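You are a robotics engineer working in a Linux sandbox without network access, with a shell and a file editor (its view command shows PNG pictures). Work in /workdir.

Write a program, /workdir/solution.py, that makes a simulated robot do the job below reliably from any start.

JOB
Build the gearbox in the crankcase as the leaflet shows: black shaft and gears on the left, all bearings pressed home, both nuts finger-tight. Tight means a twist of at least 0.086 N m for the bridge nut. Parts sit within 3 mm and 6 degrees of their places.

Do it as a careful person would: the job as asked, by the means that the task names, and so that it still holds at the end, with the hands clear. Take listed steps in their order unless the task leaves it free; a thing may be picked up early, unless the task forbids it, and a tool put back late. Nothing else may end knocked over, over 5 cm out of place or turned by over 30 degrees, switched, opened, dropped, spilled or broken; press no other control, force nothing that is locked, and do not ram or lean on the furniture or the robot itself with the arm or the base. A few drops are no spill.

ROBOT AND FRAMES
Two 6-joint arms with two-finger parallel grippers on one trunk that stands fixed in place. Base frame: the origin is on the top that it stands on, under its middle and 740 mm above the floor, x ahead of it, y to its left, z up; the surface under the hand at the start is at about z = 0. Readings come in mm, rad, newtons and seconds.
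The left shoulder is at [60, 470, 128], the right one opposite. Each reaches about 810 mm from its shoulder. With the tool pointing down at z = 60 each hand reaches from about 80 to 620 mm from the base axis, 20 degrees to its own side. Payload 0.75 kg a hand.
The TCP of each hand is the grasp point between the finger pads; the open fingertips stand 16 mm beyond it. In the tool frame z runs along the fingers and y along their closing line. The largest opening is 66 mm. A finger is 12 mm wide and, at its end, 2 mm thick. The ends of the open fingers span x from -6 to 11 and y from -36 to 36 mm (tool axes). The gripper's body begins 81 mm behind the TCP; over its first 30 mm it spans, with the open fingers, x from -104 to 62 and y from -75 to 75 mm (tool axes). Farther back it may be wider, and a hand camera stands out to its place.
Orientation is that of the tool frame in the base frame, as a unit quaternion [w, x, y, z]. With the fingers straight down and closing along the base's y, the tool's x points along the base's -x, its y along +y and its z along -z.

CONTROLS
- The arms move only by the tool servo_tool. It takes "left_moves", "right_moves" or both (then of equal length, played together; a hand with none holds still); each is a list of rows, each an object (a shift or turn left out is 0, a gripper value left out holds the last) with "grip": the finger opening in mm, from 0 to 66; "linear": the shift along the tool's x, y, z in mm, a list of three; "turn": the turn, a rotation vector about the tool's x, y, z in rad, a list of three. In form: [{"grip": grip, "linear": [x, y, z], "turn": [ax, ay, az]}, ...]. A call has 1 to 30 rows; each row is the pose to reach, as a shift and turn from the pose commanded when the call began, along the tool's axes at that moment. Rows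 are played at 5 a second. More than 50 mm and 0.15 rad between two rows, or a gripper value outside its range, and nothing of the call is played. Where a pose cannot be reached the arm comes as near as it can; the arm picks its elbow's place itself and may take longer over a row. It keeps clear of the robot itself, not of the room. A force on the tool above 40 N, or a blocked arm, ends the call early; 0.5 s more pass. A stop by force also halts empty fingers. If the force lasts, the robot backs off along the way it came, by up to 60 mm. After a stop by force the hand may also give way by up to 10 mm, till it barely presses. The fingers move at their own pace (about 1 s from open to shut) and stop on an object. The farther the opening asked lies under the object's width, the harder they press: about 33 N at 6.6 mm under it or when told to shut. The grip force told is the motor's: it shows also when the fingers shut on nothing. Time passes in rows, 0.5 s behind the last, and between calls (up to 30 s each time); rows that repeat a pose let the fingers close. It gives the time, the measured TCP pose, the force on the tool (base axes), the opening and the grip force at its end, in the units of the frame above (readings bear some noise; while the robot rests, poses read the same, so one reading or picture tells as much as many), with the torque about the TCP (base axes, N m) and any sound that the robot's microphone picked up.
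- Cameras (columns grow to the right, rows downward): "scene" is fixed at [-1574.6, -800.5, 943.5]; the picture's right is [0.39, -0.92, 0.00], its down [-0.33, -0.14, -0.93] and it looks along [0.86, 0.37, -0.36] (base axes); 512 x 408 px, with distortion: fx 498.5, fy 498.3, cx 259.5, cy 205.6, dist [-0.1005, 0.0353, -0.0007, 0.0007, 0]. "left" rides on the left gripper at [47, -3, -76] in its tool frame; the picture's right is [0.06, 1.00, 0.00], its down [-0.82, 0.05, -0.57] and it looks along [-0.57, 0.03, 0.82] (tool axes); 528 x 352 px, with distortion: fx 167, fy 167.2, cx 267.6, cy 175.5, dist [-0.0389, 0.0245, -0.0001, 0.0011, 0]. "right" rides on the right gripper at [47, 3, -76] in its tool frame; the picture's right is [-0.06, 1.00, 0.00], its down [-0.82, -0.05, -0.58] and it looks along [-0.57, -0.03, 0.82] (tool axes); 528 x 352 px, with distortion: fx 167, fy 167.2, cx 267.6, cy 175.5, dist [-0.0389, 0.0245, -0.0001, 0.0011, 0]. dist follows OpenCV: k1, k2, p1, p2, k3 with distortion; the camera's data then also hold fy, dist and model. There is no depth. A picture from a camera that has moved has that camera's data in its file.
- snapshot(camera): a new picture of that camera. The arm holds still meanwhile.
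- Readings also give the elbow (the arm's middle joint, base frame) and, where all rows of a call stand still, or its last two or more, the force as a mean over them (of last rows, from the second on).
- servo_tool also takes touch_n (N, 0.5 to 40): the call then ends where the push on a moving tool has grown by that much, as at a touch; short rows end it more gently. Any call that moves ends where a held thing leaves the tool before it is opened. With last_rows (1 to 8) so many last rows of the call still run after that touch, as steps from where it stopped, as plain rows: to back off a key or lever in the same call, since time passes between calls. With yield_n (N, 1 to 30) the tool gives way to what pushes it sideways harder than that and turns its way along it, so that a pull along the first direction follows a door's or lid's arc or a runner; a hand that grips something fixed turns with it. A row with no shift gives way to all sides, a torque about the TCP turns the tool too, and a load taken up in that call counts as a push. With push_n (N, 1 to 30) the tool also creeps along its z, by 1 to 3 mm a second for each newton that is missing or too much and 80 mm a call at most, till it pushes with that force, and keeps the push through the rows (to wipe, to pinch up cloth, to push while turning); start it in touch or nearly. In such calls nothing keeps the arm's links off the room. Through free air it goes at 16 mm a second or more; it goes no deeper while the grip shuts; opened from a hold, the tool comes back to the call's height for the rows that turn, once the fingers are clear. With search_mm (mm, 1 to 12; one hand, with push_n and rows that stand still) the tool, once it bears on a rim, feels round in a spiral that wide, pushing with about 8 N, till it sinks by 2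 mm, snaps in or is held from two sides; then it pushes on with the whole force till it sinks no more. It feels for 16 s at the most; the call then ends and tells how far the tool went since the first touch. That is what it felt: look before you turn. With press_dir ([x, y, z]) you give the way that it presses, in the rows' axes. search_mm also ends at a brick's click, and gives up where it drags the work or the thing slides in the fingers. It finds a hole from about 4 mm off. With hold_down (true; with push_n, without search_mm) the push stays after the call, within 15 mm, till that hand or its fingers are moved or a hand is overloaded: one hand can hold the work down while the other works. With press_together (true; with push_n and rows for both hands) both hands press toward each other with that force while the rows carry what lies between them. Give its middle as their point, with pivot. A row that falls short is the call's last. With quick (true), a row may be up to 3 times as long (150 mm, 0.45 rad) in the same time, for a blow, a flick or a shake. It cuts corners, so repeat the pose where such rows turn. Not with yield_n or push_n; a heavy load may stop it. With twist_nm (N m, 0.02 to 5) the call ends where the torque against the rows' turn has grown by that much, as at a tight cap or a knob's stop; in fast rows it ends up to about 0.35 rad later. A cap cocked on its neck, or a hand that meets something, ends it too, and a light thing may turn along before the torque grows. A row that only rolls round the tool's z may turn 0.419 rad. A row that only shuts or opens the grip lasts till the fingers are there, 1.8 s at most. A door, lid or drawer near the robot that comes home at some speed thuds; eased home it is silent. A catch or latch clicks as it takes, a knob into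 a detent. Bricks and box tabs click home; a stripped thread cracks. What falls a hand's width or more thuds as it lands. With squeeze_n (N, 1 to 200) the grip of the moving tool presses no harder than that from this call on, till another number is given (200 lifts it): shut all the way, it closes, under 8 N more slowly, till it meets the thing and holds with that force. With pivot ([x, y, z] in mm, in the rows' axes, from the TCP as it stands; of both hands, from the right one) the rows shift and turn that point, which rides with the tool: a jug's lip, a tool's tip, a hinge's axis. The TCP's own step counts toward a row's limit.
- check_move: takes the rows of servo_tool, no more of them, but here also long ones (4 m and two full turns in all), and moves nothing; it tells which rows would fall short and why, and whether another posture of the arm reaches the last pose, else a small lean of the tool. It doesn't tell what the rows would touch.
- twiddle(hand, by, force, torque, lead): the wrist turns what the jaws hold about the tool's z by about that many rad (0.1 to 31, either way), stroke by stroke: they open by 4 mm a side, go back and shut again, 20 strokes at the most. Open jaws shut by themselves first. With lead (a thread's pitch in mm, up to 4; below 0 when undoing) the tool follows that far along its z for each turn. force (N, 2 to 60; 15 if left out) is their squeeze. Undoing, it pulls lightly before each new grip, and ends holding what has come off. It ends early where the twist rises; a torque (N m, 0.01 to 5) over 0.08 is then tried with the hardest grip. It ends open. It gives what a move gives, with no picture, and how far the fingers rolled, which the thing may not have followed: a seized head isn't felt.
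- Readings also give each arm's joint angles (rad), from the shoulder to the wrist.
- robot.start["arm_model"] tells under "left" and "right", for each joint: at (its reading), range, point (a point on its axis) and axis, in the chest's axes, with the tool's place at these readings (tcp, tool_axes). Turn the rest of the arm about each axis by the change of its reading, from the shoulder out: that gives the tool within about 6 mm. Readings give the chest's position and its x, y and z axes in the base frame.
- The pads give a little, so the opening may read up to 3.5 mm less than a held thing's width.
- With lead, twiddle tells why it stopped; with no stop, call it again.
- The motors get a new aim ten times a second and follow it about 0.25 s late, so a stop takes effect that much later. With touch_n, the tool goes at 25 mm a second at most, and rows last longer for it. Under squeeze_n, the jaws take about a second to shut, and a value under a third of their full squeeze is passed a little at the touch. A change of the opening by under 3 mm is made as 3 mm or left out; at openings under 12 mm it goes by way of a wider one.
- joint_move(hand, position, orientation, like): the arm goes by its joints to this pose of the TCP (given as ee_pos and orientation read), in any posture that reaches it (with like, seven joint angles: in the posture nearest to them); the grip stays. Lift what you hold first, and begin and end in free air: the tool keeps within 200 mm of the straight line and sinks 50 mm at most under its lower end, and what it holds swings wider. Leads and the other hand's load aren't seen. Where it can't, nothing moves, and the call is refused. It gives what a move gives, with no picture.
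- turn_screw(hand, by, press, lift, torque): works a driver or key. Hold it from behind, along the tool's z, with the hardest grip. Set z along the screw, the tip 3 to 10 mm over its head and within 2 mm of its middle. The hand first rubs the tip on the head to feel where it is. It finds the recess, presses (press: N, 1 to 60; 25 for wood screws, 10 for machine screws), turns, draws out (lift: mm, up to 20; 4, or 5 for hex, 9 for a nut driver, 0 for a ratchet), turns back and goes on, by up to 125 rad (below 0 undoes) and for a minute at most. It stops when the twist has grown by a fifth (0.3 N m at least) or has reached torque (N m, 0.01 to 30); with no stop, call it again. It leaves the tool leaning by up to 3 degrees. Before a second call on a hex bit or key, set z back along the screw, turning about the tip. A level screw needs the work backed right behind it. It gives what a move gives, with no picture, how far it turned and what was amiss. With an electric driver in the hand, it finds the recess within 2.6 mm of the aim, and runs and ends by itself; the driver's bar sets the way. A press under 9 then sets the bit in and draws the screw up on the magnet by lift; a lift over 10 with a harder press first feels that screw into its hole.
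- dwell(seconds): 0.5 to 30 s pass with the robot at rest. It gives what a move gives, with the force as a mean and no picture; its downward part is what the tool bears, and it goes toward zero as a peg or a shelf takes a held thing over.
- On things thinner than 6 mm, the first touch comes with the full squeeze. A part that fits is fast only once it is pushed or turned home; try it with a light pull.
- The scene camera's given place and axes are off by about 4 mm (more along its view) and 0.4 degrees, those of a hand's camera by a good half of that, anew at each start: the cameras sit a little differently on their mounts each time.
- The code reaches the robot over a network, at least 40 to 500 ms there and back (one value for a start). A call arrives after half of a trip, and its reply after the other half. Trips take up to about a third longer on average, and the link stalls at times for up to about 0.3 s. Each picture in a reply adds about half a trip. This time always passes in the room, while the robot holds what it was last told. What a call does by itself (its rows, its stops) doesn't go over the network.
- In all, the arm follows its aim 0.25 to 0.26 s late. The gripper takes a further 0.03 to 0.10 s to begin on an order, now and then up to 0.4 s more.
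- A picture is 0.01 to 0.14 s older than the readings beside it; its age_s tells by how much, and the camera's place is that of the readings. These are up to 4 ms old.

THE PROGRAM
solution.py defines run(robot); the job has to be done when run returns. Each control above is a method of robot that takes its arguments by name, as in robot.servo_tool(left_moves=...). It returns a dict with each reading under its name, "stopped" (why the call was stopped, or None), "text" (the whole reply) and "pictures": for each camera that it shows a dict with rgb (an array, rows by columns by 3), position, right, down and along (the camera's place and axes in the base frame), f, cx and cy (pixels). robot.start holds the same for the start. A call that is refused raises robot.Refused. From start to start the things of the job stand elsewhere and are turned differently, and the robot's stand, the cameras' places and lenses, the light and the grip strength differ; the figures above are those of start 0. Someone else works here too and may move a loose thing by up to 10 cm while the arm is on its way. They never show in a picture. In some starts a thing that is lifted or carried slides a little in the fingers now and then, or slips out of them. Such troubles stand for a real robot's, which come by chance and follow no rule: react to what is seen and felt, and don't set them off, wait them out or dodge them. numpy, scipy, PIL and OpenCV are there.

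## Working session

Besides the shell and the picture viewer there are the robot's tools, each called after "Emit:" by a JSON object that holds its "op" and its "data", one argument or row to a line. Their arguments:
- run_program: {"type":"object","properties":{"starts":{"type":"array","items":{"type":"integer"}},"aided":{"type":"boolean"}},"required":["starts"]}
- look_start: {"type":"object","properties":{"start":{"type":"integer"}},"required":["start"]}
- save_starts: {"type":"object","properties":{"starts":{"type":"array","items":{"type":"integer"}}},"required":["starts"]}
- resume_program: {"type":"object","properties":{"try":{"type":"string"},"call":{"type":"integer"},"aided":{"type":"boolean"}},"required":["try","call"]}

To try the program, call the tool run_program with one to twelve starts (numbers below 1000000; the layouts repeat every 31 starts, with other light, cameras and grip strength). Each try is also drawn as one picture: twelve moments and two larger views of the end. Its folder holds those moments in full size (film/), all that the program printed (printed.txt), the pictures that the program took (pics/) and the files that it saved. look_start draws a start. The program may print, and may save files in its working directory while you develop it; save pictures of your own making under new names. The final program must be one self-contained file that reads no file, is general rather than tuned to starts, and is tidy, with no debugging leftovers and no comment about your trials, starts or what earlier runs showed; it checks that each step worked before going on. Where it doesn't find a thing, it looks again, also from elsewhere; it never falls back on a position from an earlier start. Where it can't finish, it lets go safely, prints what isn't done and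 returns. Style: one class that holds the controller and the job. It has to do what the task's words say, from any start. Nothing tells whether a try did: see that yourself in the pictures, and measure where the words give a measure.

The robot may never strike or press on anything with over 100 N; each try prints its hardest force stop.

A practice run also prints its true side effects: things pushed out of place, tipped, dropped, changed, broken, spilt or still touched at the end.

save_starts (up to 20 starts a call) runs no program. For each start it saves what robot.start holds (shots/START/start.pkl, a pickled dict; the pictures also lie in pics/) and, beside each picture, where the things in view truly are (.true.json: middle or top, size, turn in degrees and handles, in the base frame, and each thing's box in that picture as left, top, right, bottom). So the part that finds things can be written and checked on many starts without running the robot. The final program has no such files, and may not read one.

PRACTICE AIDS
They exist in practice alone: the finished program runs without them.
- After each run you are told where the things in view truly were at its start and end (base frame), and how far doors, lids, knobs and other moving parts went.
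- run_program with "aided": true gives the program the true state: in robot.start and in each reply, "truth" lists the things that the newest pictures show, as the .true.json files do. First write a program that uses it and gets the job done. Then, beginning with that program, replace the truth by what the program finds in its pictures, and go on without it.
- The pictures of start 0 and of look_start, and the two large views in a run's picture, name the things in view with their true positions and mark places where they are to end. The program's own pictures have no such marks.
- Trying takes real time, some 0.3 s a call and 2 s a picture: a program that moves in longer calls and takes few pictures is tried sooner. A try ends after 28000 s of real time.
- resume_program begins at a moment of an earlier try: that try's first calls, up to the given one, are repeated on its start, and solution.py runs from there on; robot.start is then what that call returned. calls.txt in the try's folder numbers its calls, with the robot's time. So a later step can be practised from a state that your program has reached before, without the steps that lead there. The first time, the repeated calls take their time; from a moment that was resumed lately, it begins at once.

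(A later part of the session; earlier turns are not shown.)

```bash
cd /workdir && cat t_s.py && cat vw.py && cat lg.sh tx.py && cat dev.py devrun.py
```

```text
from vw import *
import re,sys
from multiprocessing import Pool
ST={s.name:s for s in leaflet_steps() if 'shaft' in s.name}
def one(run):
    out=[]; cur=None
    for line in open(run+'/log.txt'):
        m=re.match(r'(\d+) t=\d+ BEGIN fit (.*) -?\d+',line)
        if m: cur=m[2]
        m=re.match(r'(\d+) t=\d+\s+inspect',line)
        if m and cur in ST:
            try: v=getv(f'{run}/views/{int(m[1]):04d}.pkl')
            except FileNotFoundError: continue
            fixed(v); st=ST[cur]; fr=v.case@st.place; K=PARTS[cur]
            T=[t for t in v.truth or [] if cur in t['name']]
            ok=bool(T) and T[0]['tilt']<3 and abs(T[0]['centre'][2]-middle(K,fr)[2])<2
            ang=np.arccos(unit(v.camera[:3,3]-middle(K,fr))[2])
            f,sh=best_fit([v],K,[shifted(fr,Z*u) for u in (0,4,8)],ON_AXIS)
            out.append((cur,ok,ang,sh,run[5:],v.n,f[2,3]-fr[2,3]))
    return out
with Pool(2) as p: R=sum(p.map(one,sorted(glob.glob('runs/04[89]_*')+glob.glob('runs/05[01]_*'))),[])
for name in ST:
    for ok in (True,False):
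        L=sorted((r[2],r[3]) for r in R if r[0]==name and r[1]==ok)
        print(name,ok,' '.join('%.2f:%.2f'%x for x in L))
import pickle,glob,numpy as np,cv2
from gearbox import *
from mont import mont
np.set_printoptions(linewidth=200,suppress=True,precision=2)
def getv(f):
    d=pickle.load(open(f,'rb')); v=Record(**d); v.img=v.rgb; v.rgb=v.rgb.astype(np.float32); v.colours=against_bench(v.rgb); v.clear=clear_of_fingers(v)
    if 'screens' not in d: v.screens=np.array([solid(pose(600*Z),50,600)]+([] if v.case is None else [solid(v.case@pose((0,s,t)),r,t) for s in(STUD_Y,-STUD_Y) for r,t in((10,100),(4,124))]))
    return v
def views(run,lo=0,hi=9999): return [getv(f) for f in sorted(glob.glob(f'/workdir/runs/{run}/views/*.pkl')) if lo<=int(f[-8:-4])<=hi]
def show(vs,cols=3,scale=1,crop=None,out='/workdir/v/a.png'): mont([v.img for v in vs],out,cols=cols,scale=scale,rot=True,crop=crop,labels=[str(v.n) for v in vs])
if __name__=='__main__':
    import sys
    a=sys.argv; vs=views(a[1],int(a[2]),int(a[3])); mode=a[4] if len(a)>4 else ''
    if mode=='z': show(vs,cols=4,scale=1.9,crop=(165,60,365,250))
    elif mode=='s': show(vs,cols=4,scale=.72)
    else: show(vs)
    print([v.n for v in vs])
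def fixed(v,spread=(1,1,1,.003,.003,.003)):
    rays=track_bolt_holes(v,v.case,4)
    if len(rays)>=2: v.camera,miss=refine_camera(v,np.array(list(rays.values())),bolt_holes(v.case)[list(rays)],list(spread))
    return len(rays)
def overlay(v,pts,S=4,half=45,gamma=.7,centre=None,others=()):
    px=project(v,pts); c=np.rint((px.min(0)+px.max(0))/2 if centre is None else centre).astype(int)
    M=np.float32([[S,0,(half-c[0])*S],[0,S,(half-c[1])*S]])
    im=cv2.warpAffine((255*(v.rgb/255)**gamma).astype(np.uint8),M,(2*half*S,2*half*S),flags=cv2.INTER_CUBIC)
    for P,col in [(pts,(255,0,255))]+list(others):
        for p in (project(v,P)-c+half)*S: cv2.circle(im,tuple(int(x) for x in np.rint(p)),1,col,-1)
    im=np.ascontiguousarray(im[::-1,::-1]); cv2.putText(im,str(v.n),(3,14),0,.5,(255,0,255)); return im
def sheet(ims,cols=4,out='/workdir/v/a.png'):
    ims=list(ims); ims+=[np.zeros_like(ims[0])]*(-len(ims)%cols)
    cv2.imwrite(out,np.vstack([np.hstack(ims[i:i+cols]) for i in range(0,len(ims),cols)])[...,::-1])
#!/bin/bash
# lg.sh RUN lo hi : compact log between call numbers
awk -v lo=$2 -v hi=$3 '$1+0>=lo && $1+0<=hi' runs/$1/log.txt | grep -vE "STATE|look_at" | sed -E 's/ t=[0-9]+ +/ /; s/\.0([],)])/\1/g; s/ +/ /g; s/\[ /[/g; s/ \]/]/g; s/; the commanded pose is now the measured one//; s/array//g' | cut -c1-${4:-170}
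import re,sys
t=open(f'/workdir/runs/{sys.argv[1]}/texts.txt').read().split('### ')[1:]
for b in t:
    n=int(b.split()[0])
    if int(sys.argv[2])<=n<=int(sys.argv[3]):
        h=b.split('\n')[0]; side='right' if 'right' in h else 'left'
        if 'snapshot' in h: continue
        g=lambda k:(re.search(side+'_'+k+r': (.*)',b) or [0,''])[1]
        extra=[l[:110] for l in b.split('\n')[1:] if l.strip() and not re.match(r'\s*(left_|right_|t:|chest)',l)]
        print(n,h[h.index('{'):].replace("'",'').replace('_moves','').strip(),g('ee_pos'),'F',g('wrist_force'),'w',g('gripper_width'),g('grasp_force'),*extra)
"""dev wrapper for whole runs: logs, keeps views, saves a state before each attempt; can resume."""
import sys,glob,traceback
from devrun import *
from gearbox import *
import gearbox
np.set_printoptions(precision=1)
TN={'large bearing':'large bearing','small bearing':'small bearing','spacer':'brass spacer','white gear':'white ringed silver gear','sprocket':'front sprocket','nut':'bridge nut','bridge':'bearing bridge','main shaft':'main shaft','output shaft':'output shaft','board':'board'}
for c in('red','yellow','blue'):
    for b in('silver','black'): TN[f'{c} {b} gear']=f'{c} ringed {b} gear'
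def truth(job,name): return [(t['centre'],t.get('tilt'),t.get('yaw')) for t in (job.robot.truth or []) if TN[name] in t['name']]
def fdesc(name,f): return '%s %s tilt %.0f yaw %.0f'%(name,middle(PARTS[name],f).round(1),np.degrees(np.arccos(min(1,f[2,2]))),np.degrees(np.arctan2(f[1,2],f[0,2]) if lies(f) else heading(f)))
class Dev(Gearbox):
    verbose=False; resumed=False
    cap=2500
    def call(s,*a,**k):
        if s.robot.t>s.cap: raise SystemExit('time cap')
        return Gearbox.call(s,*a,**k)
    def L(s,*a): log(s.robot.n,'t=%.0f'%s.robot.t,*a)
    def explore(s):
        if s.resumed: return
        t=time.process_time(); Gearbox.explore(s); s.L('EXPLORED cpu %.0f'%(time.process_time()-t),'case',s.case[:3,3],'missing',[k for k in PARTS if s.missing(k)])
        for t in s.things: log('    ',fdesc(t.name,t.frame))
    def lay_out(s,steps):
        if s.resumed:
            for step in steps: step.frame=s.case@step.place
        else: Gearbox.lay_out(s,steps)
    def attempt(s,action,*a):
        if action.__name__ not in('fit','clear_fallen'): return Gearbox.attempt(s,action,*a)
        step=a[0]; key=(action.__name__,step.name,round(step.place[1,3]))
        s.__dict__.setdefault('done_keys',[])
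        if key in s.done_keys: return True
        def logged(step):
            t=time.process_time(); s.L('BEGIN',*key)
            try: action(step)
            except Failure as f: s.L('FAILURE',f,truth(s,step.name)); raise
            s.L('OK',*key,'cpu %.0f'%(time.process_time()-t),truth(s,step.name) if key[0]=='fit' else '')
        save(s,str(key)); ok=Gearbox.attempt(s,logged,step)
        if ok: s.done_keys.append(key)
        return ok
    def strays(s,name,point,half,*a,**k):
        n=s.robot.n; t=time.process_time(); r=Gearbox.strays(s,name,point,half,*a,**k)
        s.L('  strays',n,name,point,half,'cpu %.0f'%(time.process_time()-t),' ; '.join('%.2f %s'%(sc,fdesc(name,f)[len(name):]) for sc,f in r[:3]),'TRUE',truth(s,name)); return r
    def scan(s,name,points,swings):
        if s.missing(name): s.L('  scan',name,len(points))
        Gearbox.scan(s,name,points,swings)
    def take(s,thing,way,yaw):
        s.L('take',way.arm.side,fdesc(thing.name,thing.frame),'grip yaw %.2f lean %.2f'%(wrap(yaw),way.lean)); Gearbox.take(s,thing,way,yaw); s.L('  width %.1f'%way.arm.width)
    def put_down(s,arm,frame,yaw):
        s.L('put_down',arm.side,fdesc(arm.load.name,frame)); Gearbox.put_down(s,arm,frame,yaw)
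    def measure_load(s,a,v):
        old=a.held; ok=Gearbox.measure_load(s,a,v); h=a.held
        s.L('  held',*((h[:3,3]-old[:3,3],np.degrees(turn_vector(h[:3,:3]@old[:3,:3].T))) if ok else ('NOT SEEN',)),'mid',middle(PARTS[a.load.name],invert(a.fix)@s.tool(a)@h)-s.case[:3,3],truth(s,a.load.name)); return ok
    def sink(s,arm,goal,heights,*a):
        h=Gearbox.sink(s,arm,goal,heights,*a); s.L('  sink to %.1f of %.1f'%(h,heights[-1] if len(heights) else 0),arm.force,carry(s.tool(arm),arm.tip)[:2]-carry(arm.fix@goal,arm.tip)[:2]); return h
    def push(s,arm,goal,force):
        Gearbox.push(s,arm,goal,force); s.L('  push',arm.side,force,'snapped',s.snapped,'at',DEBUG[-1])
    def roll(s,arm,angle,*a,**k):
        a0=arm.angles[5]; r=Gearbox.roll(s,arm,angle,*a,**k); s.L('  roll %.2f got %.2f'%(angle,(arm.angles[5]-a0)*arm.sense),k,'w %.1f'%arm.width,'F',arm.force,'tq',s.reply[arm.side+'_torque'],s.tool(arm)[:3,3]-s.case[:3,3],truth(s,'nut')); return r
    def inspect(s,arm,step,*a,**k):
        f=Gearbox.inspect(s,arm,step,*a,**k); s.L('  inspect',None if f is None else (f[:3,3],'tilt %.0f'%np.degrees(tilt_of(f))));return f
    def look_at(s,point,*a,**k):
        v=Gearbox.look_at(s,point,*a,**k); hasattr(s,'done_keys') and s.L('  look_at',point,v and v.arm.side); return v
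    def travel(s,arm,goal,*a,**k):
        ok=Gearbox.travel(s,arm,goal,*a,**k)
        if not ok and 'room' not in k: s.L('  travel FAILED',arm.side,goal[:3,3],arm.force)
        return ok
def go(robot,state=None,cls=Dev,**attrs):
    if state: job=load(cls,robot,'/workdir/runs/'+state); job.resumed=True; [setattr(a,'sense',np.sign(a.axes[5]@a.tool[:3,2])) for a in job.arms]
    else: job=cls(Proxy(robot))
    job.__dict__.update(attrs); keep_views(job)
    try: job.run()
    except (Exception,SystemExit): log(traceback.format_exc()); print(traceback.format_exc()[-600:])
    job.L('END'); save(job,'end'); return job
"""dev wrapper: logs every call, pickles state for resume."""
import numpy as np, pickle, time, os, json, traceback
np.set_printoptions(linewidth=200,suppress=True,precision=2)
LOG=open('log.txt','w')
def log(*a): print(*a,file=LOG,flush=True)
class Proxy:
    def __init__(s,robot,n=0): s._r=robot; s.start=robot.start; s.Refused=robot.Refused; s.n=n; s.texts=open('texts.txt','w'); s.t=0; s.truth=robot.start.get('truth')
    def __getattr__(s,name):
        f=getattr(s._r,name)
        def g(**kw):
            s.n+=1
            try: r=f(**kw)
            except s.Refused as e:
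                log(s.n,'REFUSED',name,e); raise
            s.t=r.get('t',s.t)
            if r.get('truth'): s.truth=r['truth']
            print('###',s.n,name,{k:(len(v) if k.endswith('moves') else v) for k,v in kw.items()},'\n',r['text'],file=s.texts,flush=True)
            if r.get('stopped'): log(s.n,'STOPPED',name,r['stopped'])
            return r
        return g
def save(job,tag=''):
    d={k:v for k,v in job.__dict__.items() if k not in('robot','reply')}
    pickle.dump((job.robot.n,d),open(f'state_{job.robot.n:04d}.pkl','wb')); log(job.robot.n,'STATE',tag,'t=%.0f'%job.robot.t)
def load(cls,robot,path):
    n,d=pickle.load(open(path,'rb')); job=cls.__new__(cls); job.__dict__.update(d); job.robot=Proxy(robot,n); return job
def keep_views(job):
    """store every view (small) for offline work"""
    os.makedirs('views',exist_ok=True); cls=type(job); look=cls.look
    def look2(s,arm):
        v=look(s,arm)
        pickle.dump(dict(n=s.robot.n,side=arm.side,angles=v.angles,camera=v.camera,lens=v.lens,rgb=v.rgb.astype(np.uint8),width=arm.width,arm=arm,others=[a.angles for a in s.arms],case=s.case,screens=v.screens,truth=s.robot.truth),open(f'views/{s.robot.n:04d}.pkl','wb'))
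        return v
    cls.look=look2
```

```bash
cd /workdir && ls runs | tail -30 && df -h . && cat t_sc.py t_ms.py t_h.py
```

```text
050_start43
050_start45
050_start46
050_start47
050_start50
051_start32
051_start33
051_start36
051_start37
051_start39
051_start40
051_start42
051_start44
051_start45
051_start48
051_start49
051_start50
052_start42
056_start62
056_start64
056_start65
056_start66
056_start69
056_start71
056_start72
056_start74
056_start75
056_start77
056_start78
056_start81
Filesystem      Size  Used Avail Use% Mounted on
/dev/vda        252G   16G   66G  20% /
import re,glob,numpy as np,collections
R=collections.defaultdict(list)
for f in sorted(glob.glob('runs/05[1-9]_*/log.txt')+glob.glob('runs/06*/log.txt')):
    for l in open(f):
        m=re.match(r'\d+ t=\d+\s+strays \d+ ([a-z ]+?) \[.*?\] (\d+) cpu \d+ ([\d.]+)\s+\[(.*?)\].*TRUE (.*)',l)
        if m and m[2]=='18':
            p=np.array(m[4].split(),float); T=eval(m[5]); d=min([np.linalg.norm(p-t[0]) for t in T]+[999])
            R[m[1],'T' if d<11 else 'F' if d<999 else '?'].append(float(m[3]))
for k in sorted(R):
    v=sorted(R[k]); print(k,len(v),' '.join('%.2f'%x for x in (v[:14] if k[1]=='T' else v[::-1][:14])))
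from off import *
RUNS=[('056_start%d'%s,95) for s in(81,62,75,64,65,66,69,71,72,74,77,78)]+[('051_start%d'%s,95) for s in(50,44,37,48)]
VAR={'nut':[dict(),dict(tint=BLACKISH_TINT),dict(tint=[((-9,-9,.03),(-.3,9,9))]),dict(profile=[(6.3,.7),(6.8,8.2),(7.9,10)]),dict(bore=3.8),dict(bore=0)],
     'spacer':[dict()],'sprocket':[dict()],'bridge':[dict()],'output shaft':[dict()]}
def one(a):
    job,vs=replay(*a); T=truths(vs); n,d=pickle.load(open(sorted(glob.glob(f'/workdir/runs/{a[0]}/state_*.pkl'))[0],'rb'))
    n2,d2=pickle.load(open(sorted(glob.glob(f'/workdir/runs/{a[0]}/state_*.pkl'))[2],'rb'))
    job.things=d['things']; align(job,T)
    bench=grid((350,0,0),760,MAP_STEP); bench=bench[np.abs(bench[:,0,0]-350)<330]; out='%-3s'%a[0][9:]
    for name,var in VAR.items():
        K=PARTS[name]; K0=dict(K.__dict__); job.things=[t for t in d['things'] if t.name!=name]; out+=' || '
        true=[middle(K,t.frame) for t in d2['things'] if t.name==name]
        for v in var:
            K.__dict__.update(v); L=[]
            for sp,sh in islice(job.guesses(vs,name,bench),1):
                for sc,f in islice((s for s in distinct(K,sh) if job.vacant(name,s[1])),10):
                    f,share=agreement(vs,K,f,sp); L.append((share+sc/2,middle(K,f)))
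            t=min(max([s for s,p in L if np.linalg.norm(p-q)<9]+[0]) for q in true); f=max([s for s,p in L if min(np.linalg.norm(p-q) for q in true)>9]+[0])
            out+='%.2f/%.2f '%(t,f); K.__dict__.update(K0)
    return out
if __name__=='__main__':
    from multiprocessing import Pool
    print(list(VAR))
    with Pool(2) as p:
        for o in p.imap(one,RUNS): print(o,flush=True)
"""offline replay of the last look_round of run 050"""
from vw import *
import sys,time,re
from multiprocessing import Pool
C={31:'blue silver gear',33:'red black gear',34:'large bearing',35:'red black gear',36:'main shaft',38:'red black gear',41:'spacer',43:'yellow black gear',45:'bridge',46:'yellow black gear',47:'large bearing',50:'main shaft'}
TN={'spacer':'brass spacer','bridge':'bearing bridge'}
for c in('red','yellow','blue'):
    for b in('silver','black'): TN[f'{c} {b} gear']=f'{c} ringed {b} gear'
def fd(name,f): return '%s tilt %.0f'%(middle(PARTS[name],f).round(0),np.degrees(tilt_of(f)))
def one(s):
    run=f'runs/050_start{s}'; n,d=pickle.load(open(sorted(glob.glob(run+'/state_*'))[-1],'rb')); job=Gearbox.__new__(Gearbox); job.__dict__.update(d); name=C[s]
    last=max(int(l.split()[0]) for l in open(run+'/log.txt') if 'look_at' in l or 'scan' in l)
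    tb=open(run+'/log.txt').read(); how='examine' if 'in examine' in tb else 'hunt'
    vs=views(run[5:],last+1)
    for v in vs: fixed(v)
    job.look_round=lambda *a: vs
    tools=[v.camera@invert(true_mount(v.arm)) for v in vs]
    A=sum(np.eye(3)-np.outer(t[:3,2],t[:3,2]) for t in tools); b=sum((np.eye(3)-np.outer(t[:3,2],t[:3,2]))@t[:3,3] for t in tools); point=np.linalg.solve(A,b)
    t=time.process_time(); r=job.strays(name,point,125 if how=='hunt' else 18,None)
    T=[(t['centre'],t['tilt']) for t in vs[-1].truth or [] if TN.get(name,name) in t['name']]
    return f'{s} {name} {how} views {[v.n for v in vs]} point {point.round()} case {job.case[:2,3].round()} cpu {time.process_time()-t:.0f} TRUE {T}\n    '+' ; '.join('%.2f %s'%(sc,fd(name,f)) for sc,f in r[:4])
if __name__=='__main__':
    with Pool(2) as p:
        for r in p.imap(one,[int(a) for a in sys.argv[1:]] or list(C)): print(r,flush=True)
```

```bash
cd /workdir && sed -i "s#glob.glob('runs/04\[89\]_\*')+glob.glob('runs/05\[01\]_\*')#glob.glob('runs/04[89]_*')+glob.glob('runs/05[016]_*')#" t_s.py && time python3 t_s.py
```

```text
output shaft True 0.26:0.69 0.27:0.36 0.27:0.80 0.27:0.70 0.27:0.72 0.28:0.80 0.28:0.27 0.28:0.79 0.28:0.70 0.28:0.74 0.29:0.30 0.29:0.66 0.29:0.57 0.29:0.77 0.30:0.74 0.30:0.53 0.31:0.29 0.37:0.83 0.37:0.78 0.39:0.86 0.40:0.78 0.45:0.57 0.45:0.44 0.45:0.71 0.45:0.60 0.45:0.69 0.45:0.60 0.45:0.54 0.46:0.57 0.46:0.54 0.46:0.51 0.46:0.85 0.46:0.67 0.46:0.54 0.46:0.55 0.46:0.57 0.46:0.54 0.46:0.55 0.46:0.55 0.46:0.54 0.47:0.60 0.47:0.73 0.47:0.66 0.47:0.66 0.47:0.66 0.47:0.56 0.47:0.60 0.47:0.69 0.47:0.63 0.47:0.85 0.47:0.66 0.47:0.74 0.47:0.28 0.47:0.73 0.48:0.64 0.48:0.79 0.48:0.65 0.48:0.77 0.48:0.76 0.48:0.61 0.48:0.81 0.48:0.65 0.48:0.62 0.48:0.80 0.48:0.59 0.48:0.79 0.48:0.83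 0.48:0.78 0.48:0.83 0.48:0.66 0.49:0.59 0.49:0.52 0.49:0.83 0.49:0.65 0.49:0.69 0.49:0.74 0.49:0.80 0.49:0.77 0.49:0.62 0.49:0.31 0.49:0.81 0.49:0.85 0.49:0.77 0.50:0.78 0.50:0.85 0.50:0.70 0.50:0.76 0.50:0.47 0.50:0.79 0.50:0.78 0.50:0.49 0.51:0.71 0.51:0.61 0.51:0.83 0.51:0.32 0.51:0.83 0.51:0.48 0.51:0.69 0.52:0.72 0.52:0.63 0.52:0.36 0.54:0.25 0.55:0.33 0.56:0.65 0.59:0.71 0.67:0.69 0.67:0.67 0.68:0.67 0.69:0.82
output shaft False 0.25:0.27 0.27:0.32 0.27:0.31 0.27:0.41 0.27:0.34 0.27:0.32 0.27:0.33 0.27:0.33 0.27:0.36 0.28:0.25 0.28:0.30 0.28:0.26 0.28:0.32 0.28:0.33 0.28:0.29 0.28:0.31 0.28:0.36 0.28:0.29 0.28:0.28 0.29:0.24 0.29:0.31 0.30:0.41 0.30:0.40 0.30:0.33 0.40:0.23 0.45:0.25 0.48:0.27 0.50:0.21 0.50:0.29 0.53:0.21 0.54:0.29
main shaft True 0.26:0.81 0.26:0.88 0.27:0.89 0.27:0.87 0.28:0.57 0.28:0.87 0.28:0.82 0.28:0.85 0.28:0.77 0.28:0.83 0.41:0.72 0.45:0.82 0.46:0.77 0.46:0.74 0.46:0.84 0.46:0.77 0.46:0.87 0.46:0.84 0.47:0.85 0.47:0.77 0.47:0.83 0.47:0.81 0.47:0.80 0.47:0.79 0.48:0.86 0.48:0.80 0.48:0.96 0.48:0.79 0.48:0.90 0.48:0.85 0.48:0.93 0.48:0.86 0.48:0.84 0.48:0.74 0.48:0.87 0.48:0.93 0.48:0.92 0.48:0.79 0.48:0.83 0.48:0.86 0.49:0.84 0.49:0.74 0.49:0.88 0.49:0.85 0.49:0.85 0.49:0.83 0.49:0.72 0.49:0.81 0.49:0.72 0.49:0.68 0.49:0.80 0.49:0.85 0.49:0.74 0.49:0.89 0.49:0.94 0.49:0.78 0.49:0.81 0.49:0.80 0.49:0.88 0.49:0.84 0.49:0.88 0.50:0.72 0.50:0.80 0.50:0.73 0.50:0.75 0.50:0.95 0.50:0.84 0.50:0.83 0.50:0.77 0.50:0.80 0.50:0.90 0.50:0.96 0.51:0.85 0.51:0.84 0.51:0.83 0.51:0.87 0.51:0.77 0.51:0.83 0.51:0.88 0.51:0.89 0.52:0.83 0.53:0.74 0.53:0.79 0.70:0.63 0.73:0.75 0.75:0.66 0.77:0.79 0.82:0.86 0.89:0.72 0.92:0.66
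main shaft False 0.27:0.43 0.28:0.41 0.28:0.39 0.29:0.43 0.30:0.39 0.30:0.42 0.31:0.61 0.31:0.39 0.32:0.37 0.46:0.23 0.47:0.35 0.48:0.51 0.49:0.26 0.51:0.40 0.52:0.38 0.53:0.31 0.55:0.29 0.56:0.24
real	0m14.062s
user	0m26.328s
sys	0m0.671s
```

```bash
cd /workdir && grep -n "FAILURE\|STOPPED.*force on\|STOPPED.*blocked" runs/056_*/log.txt | cut -c1-190
```

```text
runs/056_start62/log.txt:85:237 t=474 FAILURE the white gear is not where it was [([244.0, -127.0, 6.0], 0, -66.0)]
runs/056_start64/log.txt:138:410 t=682 FAILURE the blue black gear slipped in the fingers [([179.0, 161.0, 6.0], 0, -74.0)]
runs/056_start65/log.txt:185:534 t=870 FAILURE the small bearing has stuck on its way in [([276.0, 129.0, 109.0], 0, 53.0)]
runs/056_start66/log.txt:48:139 t=332 FAILURE the large bearing is not where it was [([350.0, 356.0, 5.0], 0, -118.0), ([276.0, 129.0, 35.0], 0, 158.0)]
runs/056_start66/log.txt:197:571 t=948 FAILURE the small bearing has stuck on its way in [([276.0, 130.0, 110.0], 2, 9.0)]
runs/056_start69/log.txt:167:503 t=783 FAILURE the spacer does not go in [([278.0, 169.0, 127.0], 12, -79.0), ([276.0, 129.0, 95.0], 0, 0.0)]
runs/056_start69/log.txt:173:511 t=795 FAILURE the spacer is not where it was [([114.0, 178.0, 4.0], 0, -112.0), ([276.0, 129.0, 95.0], 0, 0.0)]
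runs/056_start69/log.txt:182:547 STOPPED servo_tool stopped in row 2 (left hand): the force on the tool passed its limit at 40 N (the readings are from after the stop); the commanded pose is
runs/056_start69/log.txt:183:550 t=910 FAILURE the spacer could not be picked up [([119.0, 166.0, 4.0], 0, -114.0)]
runs/056_start69/log.txt:206:634 t=1022 FAILURE the spacer does not go in [([278.0, 167.0, 127.0], 9, -79.0), ([276.0, 129.0, 95.0], 0, 0.0)]
runs/056_start71/log.txt:99:329 t=532 FAILURE the main shaft does not go in [([277.0, 20.0, 94.0], 1, 73.0)]
runs/056_start72/log.txt:105:303 t=562 FAILURE the yellow silver gear slipped in the fingers [([74.0, -171.0, 6.0], 0, -109.0)]
runs/056_start74/log.txt:65:189 t=382 FAILURE the main shaft slipped in the fingers [([509.0, 310.0, 42.0], 0, -136.0)]
runs/056_start74/log.txt:132:394 t=705 FAILURE the blue silver gear slipped in the fingers [([171.0, -239.0, 6.0], 0, 148.0)]
runs/056_start75/log.txt:181:669 t=2509 FAILURE the large bearing is not where it was [([324.0, 495.0, 5.0], 0, 175.0)]
runs/056_start77/log.txt:45:123 t=325 FAILURE the large bearing is not where it was [([282.0, 313.0, 5.0], 0, -141.0), ([164.0, 263.0, 5.0], 0, -119.0)]
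runs/056_start77/log.txt:109:312 t=572 FAILURE the main shaft does not go in [([232.0, 120.0, 95.0], 1, -23.0)]
runs/056_start77/log.txt:137:396 t=715 FAILURE the red silver gear could not be picked up [([268.0, -77.0, 6.0], 0, -144.0)]
runs/056_start81/log.txt:218:682 t=1593 FAILURE the small bearing is not where it was [([334.0, 166.0, 4.0], 0, -66.0), ([146.0, 52.0, 4.0], 0, 88.0)]
```

```bash
cd /workdir && ./lg.sh 056_start71 215 375 210; echo; ./lg.sh 056_start77 200 400 210
```

```text
220 sink to 10.1 of 0.5 [1.5 -3.3 7.] [0.7 -1.6]
222 held [0.1 0. 0.2] [0. 0.2 -0.] mid [1.6 -18.5 99.6] [([277, -19, 99], 1, -116)]
230 sink to 0.9 of 0.5 [1.4 0.7 6.2] [1.2 -0.7]
236 inspect (([0., 0., -0.]), 'tilt 0')
239 inspect (([0. , 0. , -0.2]), 'tilt 0')
239 OK fit output shaft -21 cpu 4 [([276, -21, 80], 0, -115)]
239 BEGIN fit main shaft 21
239 take left main shaft [457.6 231.8 41.5] tilt 0 yaw 0 grip yaw -0.26 lean 0.30
249 width 16.0
251 held [-0.6 0.6 -0.2] [1.1 -0.4 -0.3] mid [-0.4 20.9 100.6] [([275, 22, 100], 0, 80)]
257 sink to 8.9 of 0.5 [0.9 -2.8 9.9] [1.3 -2.4]
259 held [-6.7 -0. 4.4] [0.2 11.8 -0.1] mid [-0.6 22.6 86.] [([275, 23, 87], 5, 77)]
264 sink to 7.8 of 0.5 [-0.1 2.8 5.8] [0.9 -1.]
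266 held [-0. -0.1 -0.1] [-0.1 -0. 0.] mid [1. 19.2 94.5] [([276, 20, 95], 8, 78)]
272 sink to 7.9 of 0.5 [1.7 -1.2 7.5] [0.4 -1.]
274 held [-0.1 -0.1 -0.1] [-0.1 0. 0.1] mid [0.3 18.8 89.3] [([276, 20, 90], 5, 76)]
281 sink to 6.4 of 0.5 [-2. 3.9 6.6] [-0.5 -1.1]
284 sink to 6.6 of 0.5 [-2.5 4. 11.5] [0.6 -2.9]
286 held [-0.4 -0.2 -0.3] [-0.2 2. 0.1] mid [-2. 23. 84.5] [([274, 24, 85], 1, 74)]
293 sink to 8.6 of 0.5 [0.1 0.5 6.4] [0.8 -1.2]
295 held NOT SEEN mid [0.6 23.4 89.9] [([276, 24, 90], 3, 74)]
301 sink to 8.8 of 0.5 [1.3 -1.4 8.9] [0.1 -2.8]
303 held [-0. 0. -0.1] [0.1 -0.1 -0.1] mid [-2.5 19.7 89.7] [([273, 21, 90], 2, 74)]
309 sink to 8.9 of 0.5 [-0.6 0.2 8.9] [1.2 -1.7]
311 held [-0. 0. -0.] [0. 0. -0.] mid [2.1 16.7 88.3] [([278, 18, 88], 0, 74)]
318 sink to 8.7 of 0.5 [2.4 -3.5 4.8] [1.1 -1.8]
320 held [-0. -0. 0.] [0. 0. -0.] mid [-2. 25.9 94.5] [([273, 27, 95], 1, 73)]
326 sink to 9.0 of 0.5 [-0.1 0.3 5.3] [1.4 -2.9]
328 held [-0.6 -0. 0.3] [-0. 1.3 0.] mid [1.7 19.1 87.3] [([277, 20, 87], 1, 73)]
329 FAILURE the main shaft does not go in [([277, 20, 94], 1, 73)]
329 put_down left main shaft [270. 210. 41.5] tilt 0 yaw 129
331 held [-0.1 0. -0.] [0. -0.1 -0.] mid [-6.3 210. 77.9] [([269, 211, 78], 1, 97)]
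333 sink to 0.5 of -0.5 [0.2 1.5 4.6] [-0.3 -1.1]
335 BEGIN fit main shaft 21
335 take left main shaft [269.4 208.8 41.5] tilt 0 yaw 129 grip yaw -3.14 lean 0.30
345 width 16.0
347 held [-1.1 0.9 -0.3] [1.4 0.1 -0.4] mid [3.4 19.8 101.5] [([279, 21, 102], 1, 74)]
354 sink to 7.5 of 0.5 [-2.3 4.1 1.3] [-0.2 -1.6]
356 held [-0.2 -0.2 0.] [0.1 1.8 -0.] mid [-1.1 21.4 90.4] [([275, 22, 91], 0, 73)]
364 sink to 7.7 of 0.5 [1.6 -3.1 2.8] [-0.4 -1.1]
366 held [-0. -0.1 0.] [-0.1 0. 0.] mid [-0.2 20.6 96.] [([275, 21, 96], 2, 73)]
372 sink to 8.9 of 0.5 [0.3 1.8 7.1] [0.4 -0.5]
374 held [-0. -0. -0.] [-0. 0. 0.] mid [-0.1 20.5 89.7] [([276, 21, 90], 1, 73)]

201 sink to 0.4 of 0.5 [1.2 -3.1 1.1] [-0.5 -0.4]
206 inspect (([0., -0., -0.]), 'tilt 0')
209 inspect (([-0. , 0. , -0.2]), 'tilt 1')
209 OK fit output shaft -21 cpu 2 [([226, 80, 80], 0, -55)]
209 BEGIN fit main shaft 21
209 take left main shaft [421. 420.1 11.3] tilt 97 yaw -159 grip yaw 0.00 lean 1.00
216 width 15.9
219 held [0.4 -0. 0.7] [-0.1 -0.6 0.2] mid [2.2 21.3 99.3] [([229, 122, 99], 1, -24)]
224 sink to 8.8 of 0.5 [0.1 1.2 5.6] [-1.4 -0.7]
226 held [-0. 0. 0.] [0. 0. -0.] mid [-0.3 20.2 91.9] [([227, 121, 92], 0, -24)]
231 sink to 10.0 of 0.5 [0.2 3.1 8.8] [-0.3 0.4]
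233 held [-0.1 0. 0.] [0. -0. -0.] mid [-0.1 19.2 88.3] [([227, 120, 88], 1, -24)]
238 sink to 9.1 of 0.5 [-0.8 2.1 5.8] [0.8 -0.6]
240 held [-0. -0. 0.] [-0. 0. 0.] mid [-1. 19.6 90.7] [([226, 120, 90], 0, -23)]
246 sink to 9.8 of 0.5 [0.8 0.9 9.7] [0.2 0.6]
248 held [-0. -0. 0.] [-0. -0. 0.] mid [4.1 21.6 89.3] [([231, 122, 89], 1, -24)]
253 sink to 9.9 of 0.5 [0.5 1. 6.7] [0.4 -0.3]
255 held [-0. -0. 0.] [-0. 0. 0.] mid [1.1 19.5 90.2] [([228, 120, 90], 1, -24)]
260 sink to 9.9 of 0.5 [-3.4 4. 6.5] [0.6 -0.5]
262 held [0. 0. 0.] [0. 0. -0.] mid [1.6 20.7 93.2] [([229, 121, 93], 1, -23)]
267 sink to 10.0 of 0.5 [1.3 1.6 6.9] [-0.3 -0.1]
269 held [0. -0. 0.] [-0. 0. 0.] mid [-3.6 18.4 89.8] [([224, 119, 90], 0, -23)]
276 sink to 9.9 of 0.5 [2.1 1.8 11.3] [-0.9 1.1]
278 held [-0. -0.1 0.] [-0.1 0. 0.1] mid [4.5 23.1 86.7] [([232, 124, 86], 1, -23)]
284 sink to 9.9 of 0.5 [1.2 1.1 8.] [-0.4 0.2]
286 held [-0. 0. -0.] [0. -0. -0.] mid [-2. 18.4 92.1] [([225, 119, 92], 0, -23)]
292 sink to 10.0 of 0.5 [-2.6 4.9 11.5] [0.1 -0.]
294 held [-0. 0. 0.] [0.1 0. -0.1] mid [3.8 23.2 89.8] [([231, 124, 89], 1, -23)]
301 sink to 10.0 of 0.5 [-1.1 2.8 5.4] [-0.4 0.8]
303 held [-0. 0.1 -0.] [0. 0. -0.] mid [-3.9 22.8 89.2] [([223, 123, 89], 0, -24)]
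309 sink to 9.9 of 0.5 [-1.2 2.1 7.9] [-0.6 0.]
311 held [-0. -0.1 0.] [-0. 0. 0.] mid [4.7 19.2 89.7] [([232, 120, 89], 1, -23)]
312 FAILURE the main shaft does not go in [([232, 120, 95], 1, -23)]
312 put_down left main shaft [420. 420. 11.3] tilt 97 yaw -159
315 held [0. 0. -0.] [0. 0.1 -0.] mid [192.4 321.2 47.3] [([416, 423, 48], 97, -77)]
317 sink to -0.2 of -0.5 [0. -1.1 0.5] [-0.5 -0.4]
319 BEGIN fit main shaft 21
319 take left main shaft [419.4 419.6 11.3] tilt 97 yaw -159 grip yaw 0.00 lean 1.00
326 width 15.9
329 held [0. -0.1 0.1] [-0.1 -0.1 0.1] mid [2.8 21.4 101.1] [([229, 122, 100], 1, -26)]
334 sink to 8.5 of 0.5 [-3.7 6.3 6.2] [-1.4 -0.2]
336 held [-0. -0. 0.1] [-0. -0.1 0.] mid [-0.6 19.4 88.6] [([226, 120, 88], 1, -26)]
344 sink to 1.0 of 0.5 [1.8 -1.9 4.3] [-1.5 0.2]
350 inspect (([-0. , 0. , -0.2]), 'tilt 1')
353 inspect (([0. , 0. , 0.1]), 'tilt 1')
353 OK fit main shaft 21 cpu 3 [([226, 121, 73], 0, -26)]
353 BEGIN fit white gear -21
353 take right white gear [41.9 -105.5 6.] tilt 0 yaw -0 grip yaw 1.05 lean 0.30
361 width 60.6
364 held [0.5 0.6 -0.2] [0.1 -0.1 -0.] mid [-1.2 -18.9 141.3] [([225, 81, 142], 1, -113)]
380 sink to 0.5 of 0.5 [-0.2 0.2 1.2] [-0.5 -0.1]
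381 held [0.1 0.1 -0.2] [-0.3 -0.1 0.1] mid [-0.1 -20.4 49.7] [([226, 80, 50], 0, -113)]
384 inspect (([0.2, 0. , -0.2]), 'tilt 0')
384 OK fit white gear -21 cpu 3 [([226, 80, 49], 0, -113)]
384 BEGIN fit red silver gear -21
384 take left red silver gear [262.1 -78.3 6.] tilt 0 yaw -0 grip yaw -1.83 lean 0.15
396 FAILURE the red silver gear could not be picked up [([268, -77, 6], 0, -144)]
396 BEGIN fit red silver gear -21
396 scan red silver gear 1
399 take left red silver gear [267.2 -80.1 6.] tilt 0 yaw 0 grip yaw -1.57 lean 0.15
```

```bash
cd /workdir && ./lg.sh 056_start65 505 590 210; echo; ./lg.sh 056_start66 545 630 210
```

```text
506 sink to 0.8 of 0.5 [0.8 -1.4 3.6] [0.8 -0.5]
507 held [0.2 0. -0.2] [0. -0.1 0.] mid [0.3 -0.6 105.8] [([276, 150, 106], 1, -90)]
510 inspect (([-0. , 0.2, 0.5]), 'tilt 0')
510 OK fit bridge 0 cpu 4 [([276, 150, 105], 0, -90)]
510 BEGIN fit small bearing -21
510 take left small bearing [460.9 575.4 3.5] tilt 1 yaw -0 grip yaw 0.26 lean 0.00
517 width 26.8
519 held [-0. -0. -0.1] [-0.3 -0.8 0.] mid [-0.6 -17.7 148.4] [([275, 133, 148], 3, 54)]
530 sink to 4.7 of 3.1 [1.2 -1.5 11.3] [0.6 -0.1]
531 held [-0. -0. -0.2] [-0.2 -1.3 -0.] mid [-0.1 -21.1 112.5] [([276, 129, 112], 1, 54)]
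534 inspect (([-0.7, -0.2, 0.9]), 'tilt 7')
534 FAILURE the small bearing has stuck on its way in [([276, 129, 109], 0, 53)]
534 BEGIN fit small bearing -21
534 take left small bearing [280. 126.7 108.9] tilt 7 yaw 90 grip yaw 2.88 lean -0.35
541 width 26.8
541 put_down left small bearing [120. 240. 4.] tilt 0 yaw 105
543 held [0.8 0. 0.] [0. 0.5 -0.] mid [-157.4 90.8 41.7] [([119, 241, 42], 8, 22)]
545 sink to -0.1 of -0.5 [0.3 1.4 5.6] [1. 1.3]
547 take left small bearing [121. 241.3 4.] tilt 0 yaw 105 grip yaw 2.88 lean 0.00
554 width 26.8
556 held [0.1 0. -0.1] [-0. -0.9 -0.] mid [-1.7 -21.7 147.2] [([274, 129, 148], 1, 23)]
567 sink to 4.2 of 2.9 [-0.1 1.9 8.2] [0.2 -0.]
568 held [-0. 0. -0.1] [-0.2 -1.7 -0.] mid [0.1 -21.2 112.2] [([276, 129, 112], 1, 23)]
571 inspect (([-0.3, -0.2, 1.6]), 'tilt 5')
579 push left 35 snapped True at 15
581 inspect (([0.2, -0.1, 1.4]), 'tilt 3')
581 OK fit small bearing -21 cpu 7 [([380, 419, 4], 0, -9)]
581 BEGIN fit small bearing 21
581 take left small bearing [384. 417.7 4.] tilt 0 yaw -0 grip yaw -1.05 lean 0.00
589 width 26.8

547 inspect (([0.1, -0.1, -0.1]), 'tilt 0')
547 OK fit bridge 0 cpu 3 [([276, 150, 105], 0, -90)]
547 BEGIN fit small bearing -21
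547 take left small bearing [286.4 433.1 4.] tilt 0 yaw 0 grip yaw -0.79 lean 0.00
554 width 26.8
556 held [-0.3 0.1 -0.2] [-0.1 0.1 -0.] mid [2.5 -17.8 144.3] [([278, 132, 144], 1, 10)]
567 sink to 3.8 of 3.7 [1. -1.7 6.4] [-0.5 -0.4]
568 held [-0. -0. -0.2] [-0. -2. 0.] mid [0.3 -20.4 112.1] [([276, 130, 112], 0, 10)]
571 inspect (([-0. , -0.1, 1.5]), 'tilt 7')
571 FAILURE the small bearing has stuck on its way in [([276, 130, 110], 2, 9)]
571 BEGIN fit small bearing -21
571 take left small bearing [275.6 131.2 109.5] tilt 7 yaw 90 grip yaw -3.14 lean 0.10
578 width 26.8
578 put_down left small bearing [330. 420. 4.] tilt 0 yaw 170
580 held [-0.3 -0.1 -0.1] [0.3 6.6 -0.] mid [55.6 263.4 38.4] [([333, 413, 38], 7, 72)]
582 sink to 0.4 of -0.5 [-1.7 1.5 10.] [1.1 -0.3]
584 take left small bearing [331.1 419.7 4.] tilt 0 yaw 170 grip yaw 2.62 lean 0.00
591 width 26.8
593 held [-0.4 0. -0.2] [-0. 0.1 -0.] mid [1.4 -19.4 145.5] [([277, 131, 145], 1, 24)]
604 sink to 3.5 of 3.3 [-1.8 1.7 7.4] [-0.6 -0.1]
605 held [-0. 0. -0.1] [0. -1.5 -0.] mid [0.4 -20.4 111.8] [([276, 130, 111], 0, 24)]
608 inspect (([-0.2, -0.2, 1.5]), 'tilt 6')
616 push left 35 snapped True at 15
618 inspect (([0.6, -0.1, 1.3]), 'tilt 3')
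618 OK fit small bearing -21 cpu 7 [([276, 130, 108], 0, 23)]
618 BEGIN fit small bearing 21
618 take left small bearing [261.5 525.2 3.7] tilt 1 yaw 0 grip yaw -0.26 lean 0.00
625 width 26.8
627 held [-0.5 0. -0.4] [-0.1 -0.1 -0.] mid [-2.1 22.1 131.4] [([276, 130, 108], 0, 23)]
```

```bash
cd /workdir && python3 tx.py 056_start77 384 412; grep -n "red silver" runs/056_start77/log.txt | cut -c1-200
```

```text
385 {right: 22} [330.7, -426.6, 263.3] F [5.0, 0.9, 1.7] w 66.1 0.1 right joints allow a turn about the tool's z of: [2.967, -3.142]
386 {left: 21} [262.8, -75.2, 45.3] F [-4.4, 10.7, -0.1] w 66.1 0.0 left joints allow a turn about the tool's z of: [2.443, -3.665]
388 {left: 3} [268.9, -75.8, 35.1] F [0.1, -1.7, 2.3] w 66.1 0.0 left joints allow a turn about the tool's z of: [2.443, -3.665]
389 {left: 2} [264.2, -76.1, 27.4] F [0.1, -0.9, 2.6] w 66.1 0.2 left joints allow a turn about the tool's z of: [2.443, -3.665]
390 {left: 3} [264.4, -76.0, 16.4] F [-3.0, 5.6, 5.8] w 65.8 0.0 left joints allow a turn about the tool's z of: [2.269, -3.665]
391 {left: 2} [264.8, -76.6, 16.4] F [-4.7, 12.3, 2.9] w 65.8 0.0 left joints allow a turn about the tool's z of: [2.269, -3.665]
392 {left: 4, squeeze_n: 200} [266.2, -76.2, 16.3] F [-2.9, 6.1, 3.5] w 53.4 31.9 left joints allow a turn about the tool's z of: [2.269, -3.665]
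393 {left: 6} [265.7, -73.5, 36.5] F [1.2, -2.0, -5.2] w 53.4 31.9 left joints allow a turn about the tool's z of: [2.443, -3.665]
394 {left: 5} [267.4, -76.7, 27.3] F [1.3, -1.2, 1.7] w 53.4 31.7 left joints allow a turn about the tool's z of: [2.443, -3.665]
395 {left: 3} [267.9, -76.7, 26.5] F [-0.7, 3.6, 1.5] w 66.1 0.1 left joints allow a turn about the tool's z of: [2.443, -3.665]
396 {left: 5} [267.7, -74.4, 42.6] F [1.7, -1.8, -3.6] w 66.1 0.0 left joints allow a turn about the tool's z of: [2.443, -3.665]
397 {left: 20} [327.5, 436.4, 263.6] F [4.1, -0.3, 1.8] w 66.1 0.0 left joints allow a turn about the tool's z of: [3.142, -2.793]
398 {right: 19} [263.7, -75.0, 150.0] F [-3.0, -5.2, -1.3] w 66.1 0.1 right joints allow a turn about the tool's z of: [3.84, -2.094]
400 {right: 18} [329.0, -423.6, 265.1] F [5.0, 1.1, 2.3] w 66.1 0.1 right joints allow a turn about the tool's z of: [2.793, -3.142]
401 {left: 21} [268.6, -77.4, 41.4] F [-3.1, 4.1, 0.7] w 66.1 0.1 left joints allow a turn about the tool's z of: [2.618, -3.316]
403 {left: 3} [273.2, -76.3, 33.4] F [0.8, -3.0, 2.1] w 66.1 0.1 left joints allow a turn about the tool's z of: [2.618, -3.316]
404 {left: 2} [271.4, -76.1, 25.4] F [0.8, -2.5, 1.0] w 66.1 0.1 left joints allow a turn about the tool's z of: [2.618, -3.316]
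405 {left: 2} [270.0, -78.0, 19.3] F [0.8, -2.9, 1.6] w 66.1 0.1 left joints allow a turn about the tool's z of: [2.618, -3.316]
406 {left: 2} [269.0, -77.0, 17.4] F [-0.4, 0.6, 1.2] w 66.1 0.1 left joints allow a turn about the tool's z of: [2.618, -3.316]
407 {left: 4, squeeze_n: 200} [268.9, -77.0, 17.3] F [0.4, -1.0, 4.7] w 53.4 32.3 left joints allow a turn about the tool's z of: [2.618, -3.316]
408 {left: 6} [268.0, -75.4, 43.7] F [0.5, -1.5, -4.2] w 53.4 31.5 left joints allow a turn about the tool's z of: [2.618, -3.316]
409 {left: 14} [227.1, 81.5, 157.9] F [0.6, -3.5, 0.3] w 53.4 32.0 left joints allow a turn about the tool's z of: [2.793, -3.142]
411 {left: 3} [230.0, 80.1, 150.1] F [-2.1, 4.6, -2.3] w 53.4 32.0 left joints allow a turn about the tool's z of: [2.793, -3.142]
412 {left: 3} [229.4, 80.0, 142.9] F [-0.3, -1.0, 2.0] w 53.4 32.0 left joints allow a turn about the tool's z of: [2.793, -3.142]
4:     red silver gear [262.1 -78.3   6. ] tilt 0 yaw -0
134:384 STATE ('fit', 'red silver gear', -21) t=689
135:384 t=689 BEGIN fit red silver gear -21
136:384 t=689 take left red silver gear [262.1 -78.3   6. ] tilt 0 yaw -0 grip yaw -1.83 lean 0.15
137:396 t=715 FAILURE the red silver gear could not be picked up [([268.0, -77.0, 6.0], 0, -144.0)]
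138:396 t=715 BEGIN fit red silver gear -21
139:396 t=715   scan red silver gear 1
141:399 t=724 take left red silver gear [267.2 -80.1   6. ] tilt 0 yaw 0 grip yaw -1.57 lean 0.15
147:429 t=769 OK fit red silver gear -21 cpu 2 [([226.0, 80.0, 61.0], 0, -129.0)]
```

```bash
cd /workdir && ./lg.sh 056_start69 405 680 200
```

```text
408 width 42.6
410 held [1.9 -0. 1.6] [0.1 -0.1 0.] mid [-1.6 -19.8 141.1] [([274, 130, 141], 1, -127)]
424 sink to 0.4 of 0.5 [-0.5 0.9 6.9] [-0.5 0.1]
425 held [-0.1 0. 0.2] [-0.1 -0.4 0.] mid [0.3 -20.6 85.4] [([276, 129, 85], 1, -127)]
428 inspect (([-0. , -0.2, -0.]), 'tilt 0')
428 OK fit blue silver gear -21 cpu 7 [([276, 129, 85], 0, -127)]
428 BEGIN fit blue black gear 21
428 take left blue black gear [128. 294.4 6.] tilt 0 yaw 0 grip yaw -1.83 lean 0.00
436 width 44.2
438 held [0.8 0. -0.5] [-0. -0.6 0.] mid [-3.9 20.8 127.4] [([272, 171, 128], 1, -22)]
449 sink to 1.4 of 0.5 [0.2 0.2 2.2] [-0.1 -0.3]
450 held [0. -0. -0.2] [0.1 -0.3 -0.] mid [1. 19.5 86.3] [([277, 169, 86], 0, -23)]
453 inspect (([0.2, 0.2, 0.2]), 'tilt 1')
453 OK fit blue black gear 21 cpu 2 [([276, 171, 85], 0, -23)]
453 BEGIN fit spacer -21
453 take left spacer [485.9 498.6 4.] tilt 0 yaw -0 grip yaw 0.00 lean 0.00
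461 width 22.7
463 held [0.2 -0. -0.] [-0. -0.7 0.] mid [3.1 -20.3 136.9] [([279, 130, 137], 2, 1)]
473 sink to 0.7 of 0.5 [-0.5 0.8 5.] [-0.4 -0.3]
476 inspect (([0. , -0. , 0.7]), 'tilt 0')
476 OK fit spacer -21 cpu 2 [([276, 129, 95], 0, 0)]
476 BEGIN fit spacer 21
476 take left spacer [442.6 248.2 4.] tilt 0 yaw 0 grip yaw 0.52 lean 0.00
484 width 23.0
486 held [0.2 0. -0.] [0. -1.1 0.] mid [-0.2 19.6 130.6] [([275, 170, 130], 1, -81), ([276, 129, 95], 0, 0)]
493 sink to 9.2 of 0.5 [-1.9 0.4 10.6] [0. -0.6]
495 held [1. 0. 0.4] [0.3 4.9 0.] mid [-0.4 22. 112.8] [([276, 171, 110], 7, -80), ([276, 129, 95], 0, 0)]
500 sink to 7.8 of 0.5 [0.9 -1.5 11.1] [0.8 -1.]
502 held [-0.3 -0.1 0.1] [0.4 9.9 -0.] mid [0.4 20.7 115.5] [([277, 170, 113], 12, -79), ([276, 129, 95], 0, 0)]
503 FAILURE the spacer does not go in [([278, 169, 127], 12, -79), ([276, 129, 95], 0, 0)]
503 put_down left spacer [120. 180. 4.] tilt 0 yaw 102
505 held [-0.1 0. -0.1] [0. 0.7 0.] mid [-160.1 30.4 40.5] [([116, 178, 38], 3, -112), ([276, 129, 95], 0, 0)]
507 sink to 2.6 of 0.3 [-0.1 1.6 10.9] [-0.2 -1.5]
509 BEGIN fit spacer 21
509 take left spacer [119.7 178.5 4.] tilt 0 yaw 102 grip yaw 2.88 lean 0.00
511 FAILURE the spacer is not where it was [([114, 178, 4], 0, -112), ([276, 129, 95], 0, 0)]
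511 BEGIN fit spacer 21
511 scan spacer 1
530 strays 518 spacer [119.7 178.5 45.4] 125 cpu 30 1.31 [119.7 176.7 5.9] tilt 31 yaw -135 ; 1.11 [120. 176.4 7.5] tilt 83 yaw -176 ; 1.01 [121.7 175.9 7.4] tilt 87 yaw -12 TRUE [([114, 178, 4], 0, -
541 strays 530 spacer [119.7 176.7 5.9] 18 cpu 3 1.04 [120. 176.6 5.9] tilt 32 yaw 159 ; 0.80 [119.7 174.9 7.] tilt 41 yaw -46 ; 0.65 [117.8 178.6 9.8] tilt 87 yaw -111 TRUE [([114, 178, 4], 0, -112)]
541 take left spacer [120. 176.6 5.9] tilt 32 yaw 159 grip yaw 0.79 lean 0.00
547 STOPPED servo_tool stopped in row 2 (left hand): the force on the tool passed its limit at 40 N (the readings are from after the stop)
550 FAILURE the spacer could not be picked up [([119, 166, 4], 0, -114)]
550 BEGIN fit spacer 21
550 scan spacer 1
565 strays 554 spacer [125.5 164.1 4.] 18 cpu 3 1.02 [126. 164.6 4.7] tilt 8 yaw 162 ; 0.95 [124.5 164.7 4.8] tilt 80 yaw -176 ; 0.67 [123.4 162.5 9.3] tilt 76 yaw 114 TRUE [([119, 166, 4], 0, -114)]
565 take left spacer [126. 164.6 4.] tilt 0 yaw 162 grip yaw 1.83 lean 0.00
572 width 23.0
574 held [1.6 -0. -0.8] [0.1 -1.4 0.] mid [-0.4 21.3 127.6] [([275, 171, 127], 0, -81), ([276, 129, 95], 0, 0)]
581 sink to 6.5 of 0.5 [-1.8 1.7 10.7] [0.4 -0.9]
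583 held [-0. 0. -0.] [0. 0.6 0.] mid [1.7 18.6 113.7] [([277, 169, 114], 6, -80), ([276, 129, 95], 0, 0)]
590 sink to 6.8 of 0.5 [0.1 1.3 10.5] [0.6 -1.1]
592 held [0.2 -0. -1.1] [0.3 5. 0.] mid [1.2 19.2 118.4] [([277, 169, 117], 7, -80), ([276, 129, 95], 0, 0)]
598 sink to 9.0 of 0.5 [1.2 -3.1 5.2] [0.2 0.2]
600 held [0.1 0. -0.] [-0. 0.1 0.] mid [1.8 20.6 117.9] [([278, 170, 117], 4, -80), ([276, 129, 95], 0, 0)]
607 sink to 7.6 of 0.5 [1.2 -1.2 11.1] [1.3 -2.2]
609 held [0. 0. -0.] [0. 0.7 0.] mid [0.9 19.7 116.9] [([277, 169, 116], 3, -80), ([276, 129, 95], 0, 0)]
614 sink to 8.2 of 0.5 [-0.5 0.8 9.3] [-0.1 -1.7]
616 held [-0. -0. 0.] [0. 0.8 -0.] mid [2. 19. 117.4] [([278, 169, 116], 6, -80), ([276, 129, 95], 0, 0)]
623 sink to 6.5 of 0.5 [-0.5 1.8 13.1] [1.2 -0.6]
625 held [-0.2 0.1 -0.7] [-0. 6.8 0.] mid [0.9 19.5 113.4] [([277, 169, 112], 11, -79), ([276, 129, 95], 0, 0)]
631 sink to 8.7 of 0.5 [-0.9 1.1 10.] [0.9 -1.1]
633 held [-0.2 -0. -0.2] [0.3 6.2 -0.1] mid [1.5 18.6 115.3] [([278, 168, 114], 9, -79), ([276, 129, 95], 0, 0)]
634 FAILURE the spacer does not go in [([278, 167, 127], 9, -79), ([276, 129, 95], 0, 0)]
634 put_down left spacer [120. 180. 4.] tilt 0 yaw 102
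636 held [-0.1 -0. -0.1] [0. 0.5 -0.] mid [-162.4 32.5 41.8] [([113, 180, 40], 3, -111), ([276, 129, 95], 0, 0)]
638 sink to 3.9 of 2.9 [0.4 8.3 12.9] [1.4 0.5]
640 BEGIN fit spacer 21
640 take left spacer [121.5 180.5 4.] tilt 0 yaw 102 grip yaw 2.88 lean 0.00
648 width 22.7
650 held [1.5 0.1 -1.1] [-0.1 -1.3 0.] mid [-2.8 24.4 128.] [([273, 174, 128], 0, -80), ([276, 129, 95], 0, 0)]
658 sink to 0.8 of 0.5 [-0.2 -0.4 6.] [-0.5 0.4]
661 inspect (([0. , 0. , 0.5]), 'tilt 0')
661 OK fit spacer 21 cpu 1 [([276, 171, 95], 0, -80), ([276, 129, 95], 0, 0)]
661 BEGIN fit bridge 0
661 take right bridge [223.4 -358. 5.] tilt 0 yaw 4 grip yaw 0.00 lean -0.15
669 width 40.3
669 put_down right bridge [150. 0. 5.] tilt 0 yaw 129
671 held [0.1 0.2 -0.1] [0.1 -0.1 -0.1] mid [-131.2 -145.5 29.] [([146, 5, 29], 1, 130)]
675 sink to 1.2 of -0.5 [-0.4 0.4 1.9] [0.7 -0.9]
677 take left bridge [150.7 -1. 5.] tilt 0 yaw 129 grip yaw -3.14 lean 0.00
```

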